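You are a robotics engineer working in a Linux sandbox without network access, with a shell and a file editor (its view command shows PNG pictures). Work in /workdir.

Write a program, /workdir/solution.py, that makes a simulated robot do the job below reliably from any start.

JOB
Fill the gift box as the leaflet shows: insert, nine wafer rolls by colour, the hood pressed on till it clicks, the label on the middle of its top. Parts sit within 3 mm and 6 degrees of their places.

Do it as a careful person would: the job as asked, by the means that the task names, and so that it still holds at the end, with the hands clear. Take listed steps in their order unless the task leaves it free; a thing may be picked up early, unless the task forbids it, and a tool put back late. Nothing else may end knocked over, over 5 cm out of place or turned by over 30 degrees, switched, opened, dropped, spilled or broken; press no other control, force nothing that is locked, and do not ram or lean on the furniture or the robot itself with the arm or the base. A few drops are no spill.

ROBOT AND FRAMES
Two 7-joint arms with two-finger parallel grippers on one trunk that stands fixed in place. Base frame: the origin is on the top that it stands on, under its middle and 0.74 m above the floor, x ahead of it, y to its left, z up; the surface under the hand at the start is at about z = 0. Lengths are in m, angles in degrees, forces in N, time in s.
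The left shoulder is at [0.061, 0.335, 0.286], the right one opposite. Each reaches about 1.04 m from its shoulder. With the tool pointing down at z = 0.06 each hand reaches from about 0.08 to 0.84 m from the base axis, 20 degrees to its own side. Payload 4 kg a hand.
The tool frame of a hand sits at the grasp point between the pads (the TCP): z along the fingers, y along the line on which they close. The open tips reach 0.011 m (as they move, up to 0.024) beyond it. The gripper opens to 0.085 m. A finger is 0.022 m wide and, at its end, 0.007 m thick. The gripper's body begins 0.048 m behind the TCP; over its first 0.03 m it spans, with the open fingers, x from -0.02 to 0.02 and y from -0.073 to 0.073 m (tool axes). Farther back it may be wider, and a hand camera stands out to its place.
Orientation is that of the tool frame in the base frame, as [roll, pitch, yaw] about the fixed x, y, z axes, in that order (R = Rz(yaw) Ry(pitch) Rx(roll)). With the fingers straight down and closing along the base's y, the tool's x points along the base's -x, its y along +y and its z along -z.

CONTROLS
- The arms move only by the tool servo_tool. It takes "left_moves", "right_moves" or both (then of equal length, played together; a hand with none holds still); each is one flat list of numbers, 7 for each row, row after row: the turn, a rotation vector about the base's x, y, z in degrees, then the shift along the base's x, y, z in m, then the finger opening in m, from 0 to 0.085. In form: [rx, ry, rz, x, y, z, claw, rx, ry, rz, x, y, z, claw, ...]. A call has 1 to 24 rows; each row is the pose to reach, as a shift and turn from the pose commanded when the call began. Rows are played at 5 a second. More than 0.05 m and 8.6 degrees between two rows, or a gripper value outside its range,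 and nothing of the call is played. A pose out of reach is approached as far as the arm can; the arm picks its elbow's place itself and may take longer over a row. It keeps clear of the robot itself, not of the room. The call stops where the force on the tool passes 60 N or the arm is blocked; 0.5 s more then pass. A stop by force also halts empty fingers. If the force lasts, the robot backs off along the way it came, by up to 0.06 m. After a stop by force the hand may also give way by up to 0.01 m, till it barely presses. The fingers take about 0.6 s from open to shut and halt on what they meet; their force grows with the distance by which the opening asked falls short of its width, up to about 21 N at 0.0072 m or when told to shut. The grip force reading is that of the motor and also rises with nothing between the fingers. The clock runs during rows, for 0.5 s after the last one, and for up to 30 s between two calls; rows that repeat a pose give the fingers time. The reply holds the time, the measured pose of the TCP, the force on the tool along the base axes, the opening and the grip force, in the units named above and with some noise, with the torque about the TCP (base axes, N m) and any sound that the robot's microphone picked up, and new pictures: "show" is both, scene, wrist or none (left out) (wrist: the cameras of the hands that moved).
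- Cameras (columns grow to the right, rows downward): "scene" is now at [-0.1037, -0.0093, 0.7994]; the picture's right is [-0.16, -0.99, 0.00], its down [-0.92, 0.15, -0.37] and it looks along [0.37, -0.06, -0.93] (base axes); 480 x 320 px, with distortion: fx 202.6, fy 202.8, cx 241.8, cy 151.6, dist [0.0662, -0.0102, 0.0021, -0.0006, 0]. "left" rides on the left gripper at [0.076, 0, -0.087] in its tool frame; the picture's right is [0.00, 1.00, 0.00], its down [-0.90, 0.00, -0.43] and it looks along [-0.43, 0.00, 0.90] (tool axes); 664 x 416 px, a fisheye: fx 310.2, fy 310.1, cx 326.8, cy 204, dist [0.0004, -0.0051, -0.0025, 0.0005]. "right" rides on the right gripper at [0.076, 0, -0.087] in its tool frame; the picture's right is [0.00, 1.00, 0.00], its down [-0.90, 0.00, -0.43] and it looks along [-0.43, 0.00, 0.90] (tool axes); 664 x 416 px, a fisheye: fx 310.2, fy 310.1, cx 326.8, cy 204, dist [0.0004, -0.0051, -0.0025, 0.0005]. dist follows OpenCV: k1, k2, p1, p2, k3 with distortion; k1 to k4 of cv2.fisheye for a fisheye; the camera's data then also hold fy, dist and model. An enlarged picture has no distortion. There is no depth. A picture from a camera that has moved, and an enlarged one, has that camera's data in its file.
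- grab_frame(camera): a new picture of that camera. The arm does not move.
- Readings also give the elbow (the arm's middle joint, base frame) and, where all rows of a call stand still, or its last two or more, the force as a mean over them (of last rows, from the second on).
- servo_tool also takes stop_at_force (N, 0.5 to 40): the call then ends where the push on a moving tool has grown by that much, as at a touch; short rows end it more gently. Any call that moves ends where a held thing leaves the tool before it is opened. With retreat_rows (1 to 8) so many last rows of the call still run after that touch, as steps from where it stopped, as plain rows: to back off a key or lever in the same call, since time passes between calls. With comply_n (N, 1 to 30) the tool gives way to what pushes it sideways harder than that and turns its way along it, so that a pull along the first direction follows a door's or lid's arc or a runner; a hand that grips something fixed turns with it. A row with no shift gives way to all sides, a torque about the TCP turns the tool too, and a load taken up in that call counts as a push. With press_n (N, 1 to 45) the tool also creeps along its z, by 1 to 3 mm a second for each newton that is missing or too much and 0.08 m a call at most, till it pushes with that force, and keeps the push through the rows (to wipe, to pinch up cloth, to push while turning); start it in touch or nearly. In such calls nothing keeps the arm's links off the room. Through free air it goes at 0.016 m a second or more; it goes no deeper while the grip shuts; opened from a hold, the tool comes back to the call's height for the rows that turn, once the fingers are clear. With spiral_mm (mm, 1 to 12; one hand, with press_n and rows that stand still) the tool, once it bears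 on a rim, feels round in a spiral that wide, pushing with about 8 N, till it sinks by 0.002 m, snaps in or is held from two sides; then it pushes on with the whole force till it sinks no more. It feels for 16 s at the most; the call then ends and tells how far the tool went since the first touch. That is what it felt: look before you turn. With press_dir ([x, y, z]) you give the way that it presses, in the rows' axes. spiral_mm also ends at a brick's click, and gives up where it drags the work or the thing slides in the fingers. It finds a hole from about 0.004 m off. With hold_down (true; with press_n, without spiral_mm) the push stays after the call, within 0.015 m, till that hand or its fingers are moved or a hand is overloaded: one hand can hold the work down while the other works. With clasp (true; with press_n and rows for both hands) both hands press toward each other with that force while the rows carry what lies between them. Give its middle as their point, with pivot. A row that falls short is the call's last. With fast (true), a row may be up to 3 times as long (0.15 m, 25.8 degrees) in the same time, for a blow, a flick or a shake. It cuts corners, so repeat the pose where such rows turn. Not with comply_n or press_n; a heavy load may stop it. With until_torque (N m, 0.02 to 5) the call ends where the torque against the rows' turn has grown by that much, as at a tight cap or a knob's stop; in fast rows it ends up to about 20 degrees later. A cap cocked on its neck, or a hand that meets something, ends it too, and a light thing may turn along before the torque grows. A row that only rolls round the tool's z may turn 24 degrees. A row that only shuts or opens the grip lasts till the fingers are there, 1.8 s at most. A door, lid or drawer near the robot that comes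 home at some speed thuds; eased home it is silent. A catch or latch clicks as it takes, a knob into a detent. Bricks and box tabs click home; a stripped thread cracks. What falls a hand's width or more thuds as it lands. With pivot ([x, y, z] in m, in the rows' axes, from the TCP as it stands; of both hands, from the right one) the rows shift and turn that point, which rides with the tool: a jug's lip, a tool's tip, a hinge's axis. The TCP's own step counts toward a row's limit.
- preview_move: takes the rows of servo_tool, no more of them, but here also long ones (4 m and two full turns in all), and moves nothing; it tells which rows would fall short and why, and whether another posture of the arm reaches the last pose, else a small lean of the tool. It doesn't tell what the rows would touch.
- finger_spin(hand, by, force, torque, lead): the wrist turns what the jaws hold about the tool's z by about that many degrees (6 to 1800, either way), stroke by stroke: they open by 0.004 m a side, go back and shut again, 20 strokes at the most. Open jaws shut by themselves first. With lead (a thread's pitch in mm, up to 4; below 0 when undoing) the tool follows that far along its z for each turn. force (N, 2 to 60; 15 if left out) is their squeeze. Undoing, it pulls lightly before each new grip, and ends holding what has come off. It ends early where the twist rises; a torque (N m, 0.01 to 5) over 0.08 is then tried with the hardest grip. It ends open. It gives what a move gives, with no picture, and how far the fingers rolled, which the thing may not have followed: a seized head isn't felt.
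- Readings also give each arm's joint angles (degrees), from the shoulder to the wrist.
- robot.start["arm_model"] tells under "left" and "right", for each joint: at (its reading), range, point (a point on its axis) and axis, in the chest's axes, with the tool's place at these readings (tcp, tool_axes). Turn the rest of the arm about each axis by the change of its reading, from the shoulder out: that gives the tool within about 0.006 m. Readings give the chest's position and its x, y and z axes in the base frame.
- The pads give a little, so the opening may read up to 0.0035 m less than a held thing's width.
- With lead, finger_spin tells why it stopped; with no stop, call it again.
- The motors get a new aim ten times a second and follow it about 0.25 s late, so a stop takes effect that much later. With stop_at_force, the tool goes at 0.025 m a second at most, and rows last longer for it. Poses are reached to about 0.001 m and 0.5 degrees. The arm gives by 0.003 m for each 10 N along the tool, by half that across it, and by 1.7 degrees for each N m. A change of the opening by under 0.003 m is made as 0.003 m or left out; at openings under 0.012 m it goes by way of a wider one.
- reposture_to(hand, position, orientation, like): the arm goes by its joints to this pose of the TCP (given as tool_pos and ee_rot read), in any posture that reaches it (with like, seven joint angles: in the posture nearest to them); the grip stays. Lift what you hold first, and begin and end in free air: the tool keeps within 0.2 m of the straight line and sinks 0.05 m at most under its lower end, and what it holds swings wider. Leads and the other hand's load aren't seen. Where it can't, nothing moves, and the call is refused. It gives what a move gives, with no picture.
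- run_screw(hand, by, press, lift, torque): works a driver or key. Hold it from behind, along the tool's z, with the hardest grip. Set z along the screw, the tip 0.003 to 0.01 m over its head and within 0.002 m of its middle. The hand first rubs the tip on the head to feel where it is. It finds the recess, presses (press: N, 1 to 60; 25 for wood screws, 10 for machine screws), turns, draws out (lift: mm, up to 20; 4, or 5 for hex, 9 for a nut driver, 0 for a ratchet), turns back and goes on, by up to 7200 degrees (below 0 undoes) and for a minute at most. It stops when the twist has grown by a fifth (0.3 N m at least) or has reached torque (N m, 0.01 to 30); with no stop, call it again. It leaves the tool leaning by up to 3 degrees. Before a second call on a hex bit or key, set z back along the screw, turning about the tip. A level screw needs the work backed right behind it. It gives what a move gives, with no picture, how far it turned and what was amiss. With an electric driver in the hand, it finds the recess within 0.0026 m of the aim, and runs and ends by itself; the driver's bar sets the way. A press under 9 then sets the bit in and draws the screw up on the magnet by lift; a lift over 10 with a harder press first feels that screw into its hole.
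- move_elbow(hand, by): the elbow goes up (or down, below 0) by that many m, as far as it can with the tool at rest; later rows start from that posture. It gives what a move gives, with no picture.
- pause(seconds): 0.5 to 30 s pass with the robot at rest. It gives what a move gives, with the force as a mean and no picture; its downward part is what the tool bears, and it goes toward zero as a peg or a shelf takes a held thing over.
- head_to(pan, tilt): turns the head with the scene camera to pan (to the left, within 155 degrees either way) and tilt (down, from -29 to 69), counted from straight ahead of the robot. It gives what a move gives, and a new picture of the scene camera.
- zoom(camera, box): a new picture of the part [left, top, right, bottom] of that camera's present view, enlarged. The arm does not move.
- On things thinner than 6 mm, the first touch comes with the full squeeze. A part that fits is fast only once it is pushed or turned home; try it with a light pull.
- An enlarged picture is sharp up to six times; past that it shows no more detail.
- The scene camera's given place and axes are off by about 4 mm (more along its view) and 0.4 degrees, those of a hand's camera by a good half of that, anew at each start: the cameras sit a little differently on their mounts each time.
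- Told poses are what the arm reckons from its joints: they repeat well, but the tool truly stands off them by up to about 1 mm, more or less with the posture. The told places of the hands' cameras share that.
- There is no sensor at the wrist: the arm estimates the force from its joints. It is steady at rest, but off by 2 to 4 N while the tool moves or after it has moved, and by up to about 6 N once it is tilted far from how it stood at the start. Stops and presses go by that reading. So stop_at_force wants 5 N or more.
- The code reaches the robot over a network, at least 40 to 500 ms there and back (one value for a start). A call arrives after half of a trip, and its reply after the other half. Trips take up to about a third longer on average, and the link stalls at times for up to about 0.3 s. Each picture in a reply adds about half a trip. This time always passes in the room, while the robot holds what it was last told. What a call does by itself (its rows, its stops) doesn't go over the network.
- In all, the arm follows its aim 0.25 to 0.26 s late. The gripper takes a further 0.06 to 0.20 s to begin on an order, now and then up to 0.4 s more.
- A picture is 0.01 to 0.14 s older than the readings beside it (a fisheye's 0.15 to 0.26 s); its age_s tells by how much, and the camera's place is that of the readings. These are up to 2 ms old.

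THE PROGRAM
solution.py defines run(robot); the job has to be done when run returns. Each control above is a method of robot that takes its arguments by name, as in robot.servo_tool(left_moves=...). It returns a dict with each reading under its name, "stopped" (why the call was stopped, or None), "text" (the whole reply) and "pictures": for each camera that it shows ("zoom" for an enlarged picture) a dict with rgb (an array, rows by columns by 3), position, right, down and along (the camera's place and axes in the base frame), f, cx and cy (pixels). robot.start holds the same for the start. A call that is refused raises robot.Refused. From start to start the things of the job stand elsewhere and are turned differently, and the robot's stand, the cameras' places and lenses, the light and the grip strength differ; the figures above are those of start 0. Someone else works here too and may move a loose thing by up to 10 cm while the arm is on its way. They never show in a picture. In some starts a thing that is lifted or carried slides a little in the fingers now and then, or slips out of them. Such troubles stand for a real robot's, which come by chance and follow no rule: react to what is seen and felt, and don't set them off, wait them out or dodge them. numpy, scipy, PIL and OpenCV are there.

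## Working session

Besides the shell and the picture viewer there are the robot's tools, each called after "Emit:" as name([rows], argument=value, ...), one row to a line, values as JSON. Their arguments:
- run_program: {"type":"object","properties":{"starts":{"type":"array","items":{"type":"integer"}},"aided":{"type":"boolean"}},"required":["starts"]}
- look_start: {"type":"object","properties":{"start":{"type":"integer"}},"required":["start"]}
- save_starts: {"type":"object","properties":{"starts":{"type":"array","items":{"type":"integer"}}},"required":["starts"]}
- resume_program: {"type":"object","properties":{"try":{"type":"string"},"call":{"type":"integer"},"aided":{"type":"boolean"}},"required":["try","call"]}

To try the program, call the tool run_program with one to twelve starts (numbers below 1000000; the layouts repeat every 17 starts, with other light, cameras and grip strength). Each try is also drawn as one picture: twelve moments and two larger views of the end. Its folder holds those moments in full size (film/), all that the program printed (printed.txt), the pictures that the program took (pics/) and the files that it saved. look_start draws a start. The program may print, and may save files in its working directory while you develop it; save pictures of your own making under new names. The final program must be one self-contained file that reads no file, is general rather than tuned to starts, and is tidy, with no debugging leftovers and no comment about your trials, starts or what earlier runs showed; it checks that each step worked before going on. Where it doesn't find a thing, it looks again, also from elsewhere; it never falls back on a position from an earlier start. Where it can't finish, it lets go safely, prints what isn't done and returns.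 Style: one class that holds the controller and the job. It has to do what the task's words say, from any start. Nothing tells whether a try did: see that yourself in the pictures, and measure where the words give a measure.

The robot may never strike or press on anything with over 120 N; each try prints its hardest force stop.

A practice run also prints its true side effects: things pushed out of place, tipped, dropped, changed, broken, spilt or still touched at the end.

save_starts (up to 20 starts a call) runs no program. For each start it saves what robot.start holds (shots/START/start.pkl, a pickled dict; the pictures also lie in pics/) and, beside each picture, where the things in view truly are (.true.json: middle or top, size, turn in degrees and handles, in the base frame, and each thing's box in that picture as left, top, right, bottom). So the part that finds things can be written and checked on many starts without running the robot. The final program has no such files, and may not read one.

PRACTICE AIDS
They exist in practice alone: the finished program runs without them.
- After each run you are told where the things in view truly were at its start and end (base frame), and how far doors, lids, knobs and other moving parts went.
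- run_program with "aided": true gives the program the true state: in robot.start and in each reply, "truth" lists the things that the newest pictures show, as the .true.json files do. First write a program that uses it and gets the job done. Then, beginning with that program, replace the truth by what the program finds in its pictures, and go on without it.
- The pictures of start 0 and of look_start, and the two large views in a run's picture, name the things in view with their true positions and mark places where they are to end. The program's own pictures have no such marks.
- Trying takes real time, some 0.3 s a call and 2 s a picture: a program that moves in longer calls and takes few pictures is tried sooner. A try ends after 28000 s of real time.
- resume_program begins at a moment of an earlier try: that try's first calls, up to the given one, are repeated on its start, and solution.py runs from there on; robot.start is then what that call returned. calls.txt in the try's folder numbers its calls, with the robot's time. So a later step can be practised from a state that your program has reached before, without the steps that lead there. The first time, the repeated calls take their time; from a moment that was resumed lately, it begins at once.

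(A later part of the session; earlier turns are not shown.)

```bash
cd /workdir && wc dev/parts/*.py dev/hook.py
```

```text
  146   842  5935 dev/parts/a_head.py
  308  2049 16958 dev/parts/b_motion.py
  292  2099 17457 dev/parts/c_vision.py
  746  4612 41876 dev/parts/d_job.py
  111   922  7812 dev/hook.py
 1603 10524 90038 total
```

```bash
cd /workdir && cat dev/parts/a_head.py dev/parts/b_motion.py
```

```text
"""Fill the wafer gift box: insert, nine rolls, hood, label.

The head camera finds the things, and each hand's own camera measures them again from close by.
Poses are 4 x 4 matrices in the base frame; a thing's origin is the middle of its underside.
"""
from contextlib import suppress
from itertools import product
from types import SimpleNamespace

import cv2
import numpy as np
from numpy.linalg import inv, norm
from scipy.ndimage import gaussian_filter1d
from scipy.optimize import least_squares
from scipy.spatial.distance import cdist
from scipy.spatial.transform import Rotation

HANDS = ('left', 'right')
OTHER = {'left': 'right', 'right': 'left'}

# The parts: length, width and height.
SIZE = {'base': (0.173, 0.060, 0.020), 'insert': (0.160, 0.0472, 0.030), 'hood': (0.173, 0.060, 0.086),
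        'rack': (0.160, 0.150, 0.030), 'block': (0.070, 0.060, 0.046), 'leaflet': (0.420, 0.190, 0.265)}
SEAT = {'insert': 0.004, 'hood': 0.010}          # heights at which these rest on the base
ROLL_RADIUS, ROLL_BORE, ROLL_LENGTH, ROLL_TOP = 0.0072, 0.0041, 0.085, 0.090
HOLE_RADIUS, LABEL_RADIUS = 0.0088, 0.024
HOLES = np.array([(0.016 * (i - 4), 0.0118 if i % 2 else -0.0118) for i in range(9)])
SLOTS = np.array(list(product((-0.052, 0, 0.052), (-0.05, 0, 0.05))))
LABEL_ON_BLOCK = (0, -0.025, 0.0463)

# The leaflet's steps 3 to 5: the holes, counted along the insert, that each colour goes into.
FILLING = {'pink': (0, 3, 5, 8), 'chocolate': (2, 6), 'green': (1, 4, 7)}

ROLL_SHOWS = 0.0555                              # a seated roll stands so high above the insert
SQUEEZE = 0.003                                  # the opening asked lies so far under a part's width
LABEL_TILT = 20                                  # the fingers hold the label at this angle to the level
LABEL_FOLD = 0.008                               # it bends so far from its middle
SURE = {'base': 0.55, 'insert': 0.5, 'hood': 0.35, 'rack': 0.6, 'block': 0.55}   # least scores of a find

OPEN = 0.085
DOWN = np.diag([-1.0, 1.0, -1.0, 1.0])           # fingers down, closing along y, the camera toward -x
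FINGERS = 72                                     # so many of a hand's balls stand for its fingers
CEILING = 0.10                                   # nothing on the table but the leaflet is higher
PARK = {'left': ((0.27, 0.51, 0.36), 220), 'right': ((0.32, -0.34, 0.40), 180)}

# Weights on a picture's three tones (red, yellow, light).
WARM, LIGHT, BLUE = np.array([1, 1, 0]), np.array([0, 0, 1]), np.array([-1 / 3, -2 / 3, 1])
HUE = {'pink': np.array([1, -0.3, 0]), 'chocolate': np.array([1.3, 0.3, 0]), 'green': np.array([-0.7, 0.7, 0])}


def frame(position=(0, 0, 0), yaw=0.0, pitch=0.0, roll=0.0):
    pose = np.eye(4)
    pose[:3, :3] = Rotation.from_euler('xyz', [roll, pitch, yaw], degrees=True).as_matrix()
    pose[:3, 3] = position
    return pose


def twist(six):
    """The pose with this shift and rotation vector (radians)."""
    pose = np.eye(4)
    pose[:3, :3] = cv2.Rodrigues(np.array(six[3:], float))[0]
    pose[:3, 3] = six[:3]
    return pose


def carry(pose, points):
    return np.asarray(points, float) @ pose[:3, :3].T + pose[:3, 3]


def shifted(pose, by):
    return twist([*by, 0, 0, 0]) @ pose


def raised(pose, by):
    return shifted(pose, (0, 0, by))


def yaw_of(pose):
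    return np.degrees(np.arctan2(pose[1, 0], pose[0, 0]))


def apart(a, b):
    """Distance (m) and angle (degrees) between two poses."""
    cosine = (np.trace(a[:3, :3].T @ b[:3, :3]) - 1) / 2
    return norm(a[:3, 3] - b[:3, 3]), np.degrees(np.arccos(np.clip(cosine, -1, 1)))


def blend(a, b, share):
    """The pose part of the way from a to b."""
    turn = cv2.Rodrigues(b[:3, :3] @ a[:3, :3].T)[0].ravel()
    pose = twist([0, 0, 0, *(share * turn)]) @ a
    pose[:3, 3] = a[:3, 3] + share * (b[:3, 3] - a[:3, 3])
    return pose


def chain(start, end, radius, count):
    """A row of balls (x, y, z, radius)."""
    share = np.arange(count)[:, None] / (count - 1)
    return np.array([*start, radius]) * (1 - share) + np.array([*end, radius]) * share


def moved(pose, balls):
    return np.c_[carry(pose, balls[:, :3]), balls[:, 3]]


def clearance(balls, pose, half):
    """The least distance between these balls and a box with this middle and these half sizes."""
    beyond = abs((balls[:, :3] - pose[:3, 3]) @ pose[:3, :3]) - half
    return (norm(np.maximum(beyond, 0), axis=1) + np.minimum(beyond.max(1), 0) - balls[:, 3]).min()


def between(balls, others):
    """The least distance between two sets of balls."""
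    return (cdist(balls[:, :3], others[:, :3]) - balls[:, 3:] - others[:, 3]).min()


def ramp(values, low, high):
    return np.clip((values - low) / (high - low), 0, 1)


def arc(centre, radius, start=0.0, end=345.0, count=24):
    """Points and tangents of a level arc."""
    angle = np.radians(np.linspace(start, end, count))
    x, y = np.cos(angle), np.sin(angle)
    return np.c_[x, y, 0 * x] * radius + centre, np.c_[-y, x, 0 * x] * np.sign(end - start)


def line(start, end, count):
    """Points and tangents of a straight edge."""
    way = np.subtract(end, start, dtype=float)
    return np.linspace(start, end, count), np.tile(way / norm(way), (count, 1))


def sides(length, width, profile, eye, sense=1):
    """The four outermost (sense -1: innermost) edges, seen from eye, of sides through (inset, height)."""
    profile, edges = np.array(profile), []
    for out, half, run in (((1, 0), length, width), ((0, 1), width, length),
                           ((-1, 0), length, width), ((0, -1), width, length)):
        reach = half / 2 - profile[:, 0]
        best = np.argmax(sense * (reach - eye[:2] @ out) / (eye[2] - profile[:, 1]))
        middle = np.array([*np.multiply(out, reach[best]), profile[best, 1]])
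        way = np.array([-out[1], out[0], 0]) * sense * (run / 2 - 0.005)
        edges.append(line(middle - way, middle + way, int(8 + 130 * run)))
    return edges


class GiftBox:
    """The controller and the job. A step that can't go on raises RuntimeError."""

    def __init__(self, robot):
        self.robot = robot
        self.reading = dict(robot.start)
        self.lens = dict(robot.start['pictures'])
        self.mount = {hand: inv(self.tool(hand)) @ self.camera_pose(self.lens[hand]) for hand in HANDS}
        self.trim = {camera: np.eye(4) for camera in self.lens}
        self.table_tone = {}
        self.arm = {hand: self.straighten(robot.start['arm_model'][hand]) for hand in HANDS}
        self.claw = {hand: min(self.reading[hand + '_finger_gap'], OPEN) for hand in HANDS}
        self.aim = {hand: self.tool(hand)[:3, 3] for hand in HANDS}
        self.load = {hand: np.zeros((0, 4)) for hand in HANDS}
        self.held = dict.fromkeys(HANDS)
        self.clicked = self.peeled = False
        self.at = {}
        self.homes = {}
        self.calibrated = set()
        self.done = []
        self.filled = set()
        self.stock = []

    # ------------------------------------------------------------------ the arms' geometry

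    def tool(self, hand):
        roll, pitch, yaw = self.reading[hand + '_ee_rot']
        return frame(self.reading[hand + '_tool_pos'], yaw, pitch, roll)

    def joints(self, hand):
        return np.array(self.reading[hand + '_joint angles'], float)

    def straighten(self, model):
        """The arm's points, axes and tool with every joint at zero, when it stands straight up."""
        points = np.array([*model['point'], model['tcp']]) + self.reading['chest position']
        axes, tool = np.array(model['axis'], float), np.array(model['tool_axes']).T
        axes /= norm(axes, axis=1, keepdims=True)
        for i in range(6, -1, -1):
            turn = cv2.Rodrigues(-np.radians(model['at'][i]) * axes[i])[0]
            points[i + 1:] = (points[i + 1:] - points[i]) @ turn.T + points[i]
            axes[i + 1:], tool = axes[i + 1:] @ turn.T, turn @ tool
        return SimpleNamespace(points=points, axes=axes, tool=Rotation.from_matrix(tool).as_matrix(),
                               limits=np.array(model['range']), shoulder=np.r_[points[0, :2], points[1, 2]])

    def forward(self, hand, joints):
        """The elbow's place and the tool's pose at these joint angles."""
        arm = self.arm[hand]
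        points, tool = arm.points.copy(), np.eye(4)
        tool[:3, :3] = arm.tool
        for i in range(6, -1, -1):
            turn = cv2.Rodrigues(np.radians(joints[i]) * arm.axes[i])[0]
            points[i + 1:] = (points[i + 1:] - points[i]) @ turn.T + points[i]
            tool[:3, :3] = turn @ tool[:3, :3]
        tool[:3, 3] = points[7]
        return points[3], tool

    def inverse(self, hand, pose):
        """Joint angles for a pose, with the elbow straight above the line from shoulder to wrist."""
        arm = self.arm[hand]
        upper, fore, wrist = np.diff(arm.points[1::2, 2])
        aside = arm.points[5, 1] - arm.points[0, 1]
        x, y, z = pose[:3, 3] - wrist * pose[:3, 2] - arm.shoulder
        out = np.sqrt(max(x * x + y * y - aside * aside, 1e-9))
        cosine = (out * out + z * z - upper * upper - fore * fore) / (2 * upper * fore)
        if abs(cosine) > 0.96 or out < 0.06:
            return []
        swing, bend = np.arctan2(y, x) - np.arctan2(aside, out), np.arccos(cosine)
        lean = np.arctan2(out, z) - np.arctan2(fore * np.sin(bend), upper + fore * cosine)
        rest = frame(yaw=np.degrees(swing), pitch=np.degrees(lean + bend))[:3, :3].T @ pose[:3, :3] @ arm.tool.T
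        a, b, c = np.arctan2(rest[1, 2], rest[0, 2]), np.arccos(np.clip(rest[2, 2], -1, 1)), np.arctan2(rest[2, 1], -rest[2, 0])
        answers = [(np.degrees([swing, lean, 0, bend, *twists]) * np.round(arm.axes.sum(1)) + 180) % 360 - 180
                   for twists in ((a, b, c), (a + np.pi, -b, c + np.pi))]
        margin = np.array([20, 5, 0, 3, 10, 4, 4])
        return [q for q in answers if (q > arm.limits[:, 0] + margin).all() and (q < arm.limits[:, 1] - margin).all()]

    def tip(self, claw):
        """How far the finger tips reach beyond the TCP at this opening."""
        return np.interp(claw, (0.016, 0.047, 0.06, OPEN), (0.024, 0.0213, 0.019, 0.011))

    def pinch(self, place, yaw, lean, claw):
        """The tool pose with the finger tips at a place, the wrist leaning toward the camera's side."""
        return place @ frame(yaw=yaw, pitch=-lean) @ DOWN @ frame((0, 0, -self.tip(claw)))

    def hand_balls(self, claw):
        """Balls that cover the hand in the tool frame: first the fingers, then links, body, camera and wrist."""
        tip, half = self.tip(claw), claw / 2
        knuckle = np.array([np.interp(claw, (0, 0.047, OPEN), (0.0555, 0.0615, 0.062)), -0.064 - 0.28 * claw])
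        fingers, links = [], []
        for side in (-1, 1):
            for x in (-1, 0, 1):
                fingers += [chain((0.007 * x, side * (half + 0.004), tip - 0.003), (0.007 * x, side * (half + 0.004), tip - 0.036), 0.0042, 7),
                            chain((0.004 * x, side * (half + 0.008), tip - 0.012), (0.004 * x, side * (half + 0.008), tip - 0.045), 0.006, 5)]
            for x in (-0.008, 0.008):
                joint = (x, side * (half + 0.026), tip - 0.049)
                links += [chain(joint, (x, side * knuckle[0], knuckle[1]), 0.0075, 6),
                          chain((1.4 * x, side * (half + 0.009), tip - 0.045), (1.4 * x, side * 0.013, -0.08), 0.008, 5)]
        body = [(0, 0, -0.075, 0.03), (0, 0, -0.1, 0.042), (0, 0, -0.13, 0.042), (0.076, 0, -0.098, 0.021),
                (0.05, 0, -0.113, 0.015), (-0.042, 0, -0.102, 0.027), (0.052, -0.025, -0.153, 0.026), (0.052, 0.025, -0.153, 0.026)]
        return np.concatenate(fingers + links + [body, chain((0, 0, -0.17), (0, 0, -0.31), 0.047, 4)])

    def arm_balls(self, hand, joints, claw):
        """Balls that cover the load, the hand and the arm, in that order."""
        elbow, tool = self.forward(hand, joints)
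        shoulder = self.arm[hand].shoulder
        return np.r_[moved(tool, np.r_[self.load[hand], self.hand_balls(claw)]),
                     chain(carry(tool, (0, 0, -0.31)), elbow, 0.05, 6),
                     chain(elbow, 0.6 * shoulder + 0.4 * elbow, 0.055, 5)]

    def obstacles(self):
        """Boxes to keep clear of: the pose of each one's middle, and its half sizes."""
        boxes = {'table': (frame((0, 0, -1)), (3, 3, 1)), 'mast': (frame((-0.02, 0, 0)), (0.06, 0.035, 0.9))}
        for hand, yaw in product(HANDS, (0, 45, 90, 135)):
            boxes[hand, yaw] = (frame(self.arm[hand].shoulder * (1, 1, 0), yaw), (0.047, 0.0195, 0.33))
        for name in ('base', 'insert', 'hood', 'rack', 'block'):
            if name in self.at:
                boxes[name] = (self.at[name], np.multiply(SIZE[name], (0.5, 0.5, 1)))
        if any(self.stock):
            boxes['stock'] = (self.at['rack'], (0.061, 0.061, ROLL_TOP))
        if self.filled:
            boxes['filling'] = (self.at['base'], (0.075, 0.023, ROLL_TOP))
        if 'leaflet' in self.at:
            slope = self.at['leaflet'] @ frame((0, -0.095, 0), roll=-22) @ frame((0, 0.04, 0))
            boxes['leaflet'] = (slope, (0.215, 0.04, 0.3))
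            boxes['shelf'] = (self.at['leaflet'] @ frame((0, 0.35, 1.2)), (2, 0.48, 0.48))
        else:
            boxes['leaflet'] = (frame((0.9, 0, 0)), (0.5, 1, SIZE['leaflet'][2]))
        # The room's side wall isn't measured, so the arms stay near the things and their own stands.
        edge = min([-0.49] + [pose[1, 3] - 0.3 for name, pose in self.at.items() if name == 'rack'])
        boxes['wall'] = (frame((0, edge - 1, 0)), (3, 1, 3))
        return boxes

    def gaps(self, hand, joints, claw, touch=(), rival=None):
        """The arm's distance from each obstacle and from the other arm. Fingers and load may touch some."""
        balls, near = self.arm_balls(hand, joints, claw), len(self.load[hand]) + FINGERS
        gaps = [clearance(balls[near:] if name in touch else balls, *box) for name, box in self.obstacles().items()]
        other = OTHER[hand]
        rival = self.arm_balls(other, self.joints(other), self.claw[other]) if rival is None else rival
        return np.array(gaps + [between(balls, rival[len(self.load[other])::2])])

    def posture(self, hand, pose, claw, touch=(), rival=None):
        """The best joint angles for a pose, after a cost that grows as reach and room get tight."""
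        best = (np.inf, None)
        for joints in self.inverse(hand, pose):
            gaps = self.gaps(hand, joints, claw, touch, rival)
            cost = 40 * (ramp(gaps, 0.04, 0) ** 2).sum() + 1000 * (gaps < 0.002).sum() + 0.04 * abs(joints[4]) \
                + 0.5 * max(0, 25 - abs(joints[5])) + 0.5 * max(0, 45 - joints[3]) + 0.5 * max(0, joints[3] - 136) \
                + 0.3 * max(0, abs(joints[6]) - 160)
            if cost < best[0]:
                best = (cost, joints)
        return best

    def aloft(self, hand, pose, claw):
        """The pose, raised till hand and load pass over everything on the table."""
        balls = moved(pose, np.r_[self.load[hand], self.hand_balls(claw)])
        return raised(pose, max(0, CEILING + 0.025 - (balls[:, 2] - balls[:, 3]).min()))

    def effort(self, hand, pose, claw, touch=(), rival=None, rise=0.12):
        """The cost of working at a pose that is approached from straight above."""
        cost, joints = self.posture(hand, pose, claw, touch, rival)
        if joints is None:
            return np.inf
        above = [q for q in self.inverse(hand, raised(pose, rise)) if abs(q - joints).max() < 70]
        return cost + (0 if above else np.inf)

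    # ------------------------------------------------------------------ moving

    def call(self, control, **arguments):
        reply = getattr(self.robot, control)(**arguments)
        self.reading.update(reply)
        self.clicked |= any(text.startswith('heard') and ('snap' in text or 'click' in text)
                            for text in reply['text'].splitlines())
        return reply

    def commanded(self, hand):
        """The pose from which the robot counts the next rows."""
        pose = self.tool(hand)
        pose[:3, 3] = self.aim[hand]
        return pose

    def move(self, hand, *poses, claw=None, step=0.035, rest=2, **options):
        """Take the tool through poses in straight lines. Returns why it stopped short, or None."""
        self.claw[hand] = self.claw[hand] if claw is None else claw
        path = [self.commanded(hand)]
        for pose in poses:
            distance, angle = apart(path[-1], pose)
            count = int(max(distance / step, angle / 7)) + 1
            path += [blend(path[-1], pose, (i + 1) / count) for i in range(count)]
        path += [path[-1]] * rest
        for first in range(0, len(path) - 1, 24):
            start, rows = path[first], []
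            for pose in path[first + 1:first + 25]:
                rows += [*Rotation.from_matrix(pose[:3, :3] @ start[:3, :3].T).as_rotvec(degrees=True),
                         *(pose[:3, 3] - start[:3, 3]), self.claw[hand]]
            reply = self.call('servo_tool', **{hand + '_moves': [float(v) for v in rows]}, **options)
            if reply['stopped']:
                break
        astray = reply['stopped'] or 'press_n' in options or apart(path[-1], self.tool(hand))[0] > 0.0012
        self.aim[hand] = (self.tool(hand) if astray else path[-1])[:3, 3]
        return reply['stopped']

    def glide(self, hand, *poses, **options):
        """A move through free air, which has to arrive."""
        stopped = self.move(hand, *poses, **options)
        if stopped or (poses and apart(self.tool(hand), poses[-1])[0] > 0.006):
            raise RuntimeError(f'the {hand} hand did not get through: {stopped or "out of reach"}')

    def grip(self, hand, claw):
        self.move(hand, claw=claw, rest=5)

    def press(self, hand, spot, force):
        """Press straight down with the shut fingers, and come away again. Returns how far below spot they got."""
        self.glide(hand, raised(spot, 0.004), step=0.01)
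        self.move(hand, rest=8, press_n=force, press_dir=[0, 0, -1])
        depth = spot[2, 3] - self.tool(hand)[2, 3]
        self.move(hand, raised(self.tool(hand), 0.008 + 0.0007 * force), step=0.005, rest=1)
        return depth

    def rise(self, hand):
        high = self.aloft(hand, self.tool(hand), self.claw[hand])
        if apart(high, self.tool(hand))[0] > 0.004:
            self.glide(hand, high, step=0.025, rest=0)

    def swing(self, hand, pose, joints, splits=2):
        """Go by the joints to a pose, in halves if the robot refuses the whole way."""
        angles = Rotation.from_matrix(pose[:3, :3]).as_euler('xyz', degrees=True)
        try:
            reply = self.call('reposture_to', hand=hand, position=pose[:3, 3].tolist(),
                              orientation=angles.tolist(), like=joints.tolist())
        except self.robot.Refused as refusal:
            if not splits:
                raise RuntimeError(f'the {hand} arm finds no way: {refusal}') from refusal
            halfway = (self.joints(hand) + joints) / 2
            self.swing(hand, self.forward(hand, halfway)[1], halfway, splits - 1)
            return self.swing(hand, pose, joints, splits - 1)
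        self.aim[hand] = (self.tool(hand) if reply['stopped'] else pose)[:3, 3]
        if reply['stopped']:
            raise RuntimeError(f'the {hand} arm was stopped: {reply["stopped"]}')

    def headroom(self, hand, route, least):
        """The least room on a way through these joint angles; what is near at its start may stay so."""
        room, grace = np.inf, np.maximum(0.02 - self.gaps(hand, route[0], self.claw[hand]), 0)
        for start, end in zip(route, route[1:]):
            for joints in np.linspace(start, end, int(abs(end - start).max() / 8) + 3)[1:]:
                balls = self.arm_balls(hand, joints, self.claw[hand])
                room = min(room, (self.gaps(hand, joints, self.claw[hand]) + grace).min(),
                           (balls[:, 2] - balls[:, 3]).min() - CEILING + 0.01)
                if room < least:
                    return room
        return room

    def routes(self, hand, pose, like):
        """Ways to a pose as lists of stops (pose, joint angles): the direct one first, then detours."""
        def stop_at(place, near):
            answers = self.inverse(hand, place)
            return (place, min(answers, key=lambda q: abs(q - near).sum())) if answers else None

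        here, now, goal = self.tool(hand), self.joints(hand), stop_at(pose, like)
        if goal is None:
            raise RuntimeError(f'the {hand} arm does not reach')
        yield [goal]
        for by in (0.05, 0.12, 0.22):
            yield [stop_at(raised(here, by), now), stop_at(raised(pose, by), like), goal]
        for share, turn in product((0.5, 0.2, 0.8), (0, 90, -90)):
            middle = now + share * (goal[1] - now)
            middle[1:] = 0, 0, 85, 0, 90, np.clip(middle[6] + turn, -170, 170)
            yield [(self.forward(hand, middle)[1], middle), goal]
        chance = np.random.default_rng(0)
        for _ in range(200):
            middle = now + chance.uniform(0, 1, 7) * (goal[1] - now) + chance.normal(0, (25, 15, 0, 15, 10, 10, 0))
            place = self.forward(hand, middle)[1]
            if place[2, 3] < 0.55:
                yield [stop_at(place, middle), goal]

    def travel(self, hand, pose, like):
        """Go by the joints to a pose high over the table, by a detour where the direct way is tight."""
        best = (0, None)
        for route in filter(all, self.routes(hand, pose, like)):
            room = self.headroom(hand, [self.joints(hand)] + [joints for _, joints in route], best[0] + 0.003)
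            if room > best[0] + 0.003:
                best = (room, route)
            if best[0] > 0.015:
                break
        if best[1] is None:
            raise RuntimeError(f'the {hand} arm has no free way')
        for place, joints in best[1]:
            self.swing(hand, place, joints)

    def go(self, hand, pose, claw=None, touch=()):
        """Up, over and down to a pose."""
        claw = self.claw[hand] if claw is None else claw
        joints = self.posture(hand, pose, claw, touch)[1]
        if joints is None:
            raise RuntimeError(f'the {hand} arm does not reach')
        self.rise(hand)
        if abs(claw - self.claw[hand]) > 0.003:
            self.move(hand, claw=claw, rest=1)
        self.travel(hand, self.aloft(hand, pose, claw), joints)
        self.glide(hand, pose, step=0.025)

    def parked(self, hand):
        """Balls that cover the arm in its parking place."""
        return self.arm_balls(hand, self.inverse(hand, frame(*PARK[hand]) @ DOWN)[0], OPEN)

    def park(self, hand):
        pose = frame(*PARK[hand]) @ DOWN
        if apart(self.tool(hand), pose)[0] > 0.02:
            self.go(hand, pose)
```

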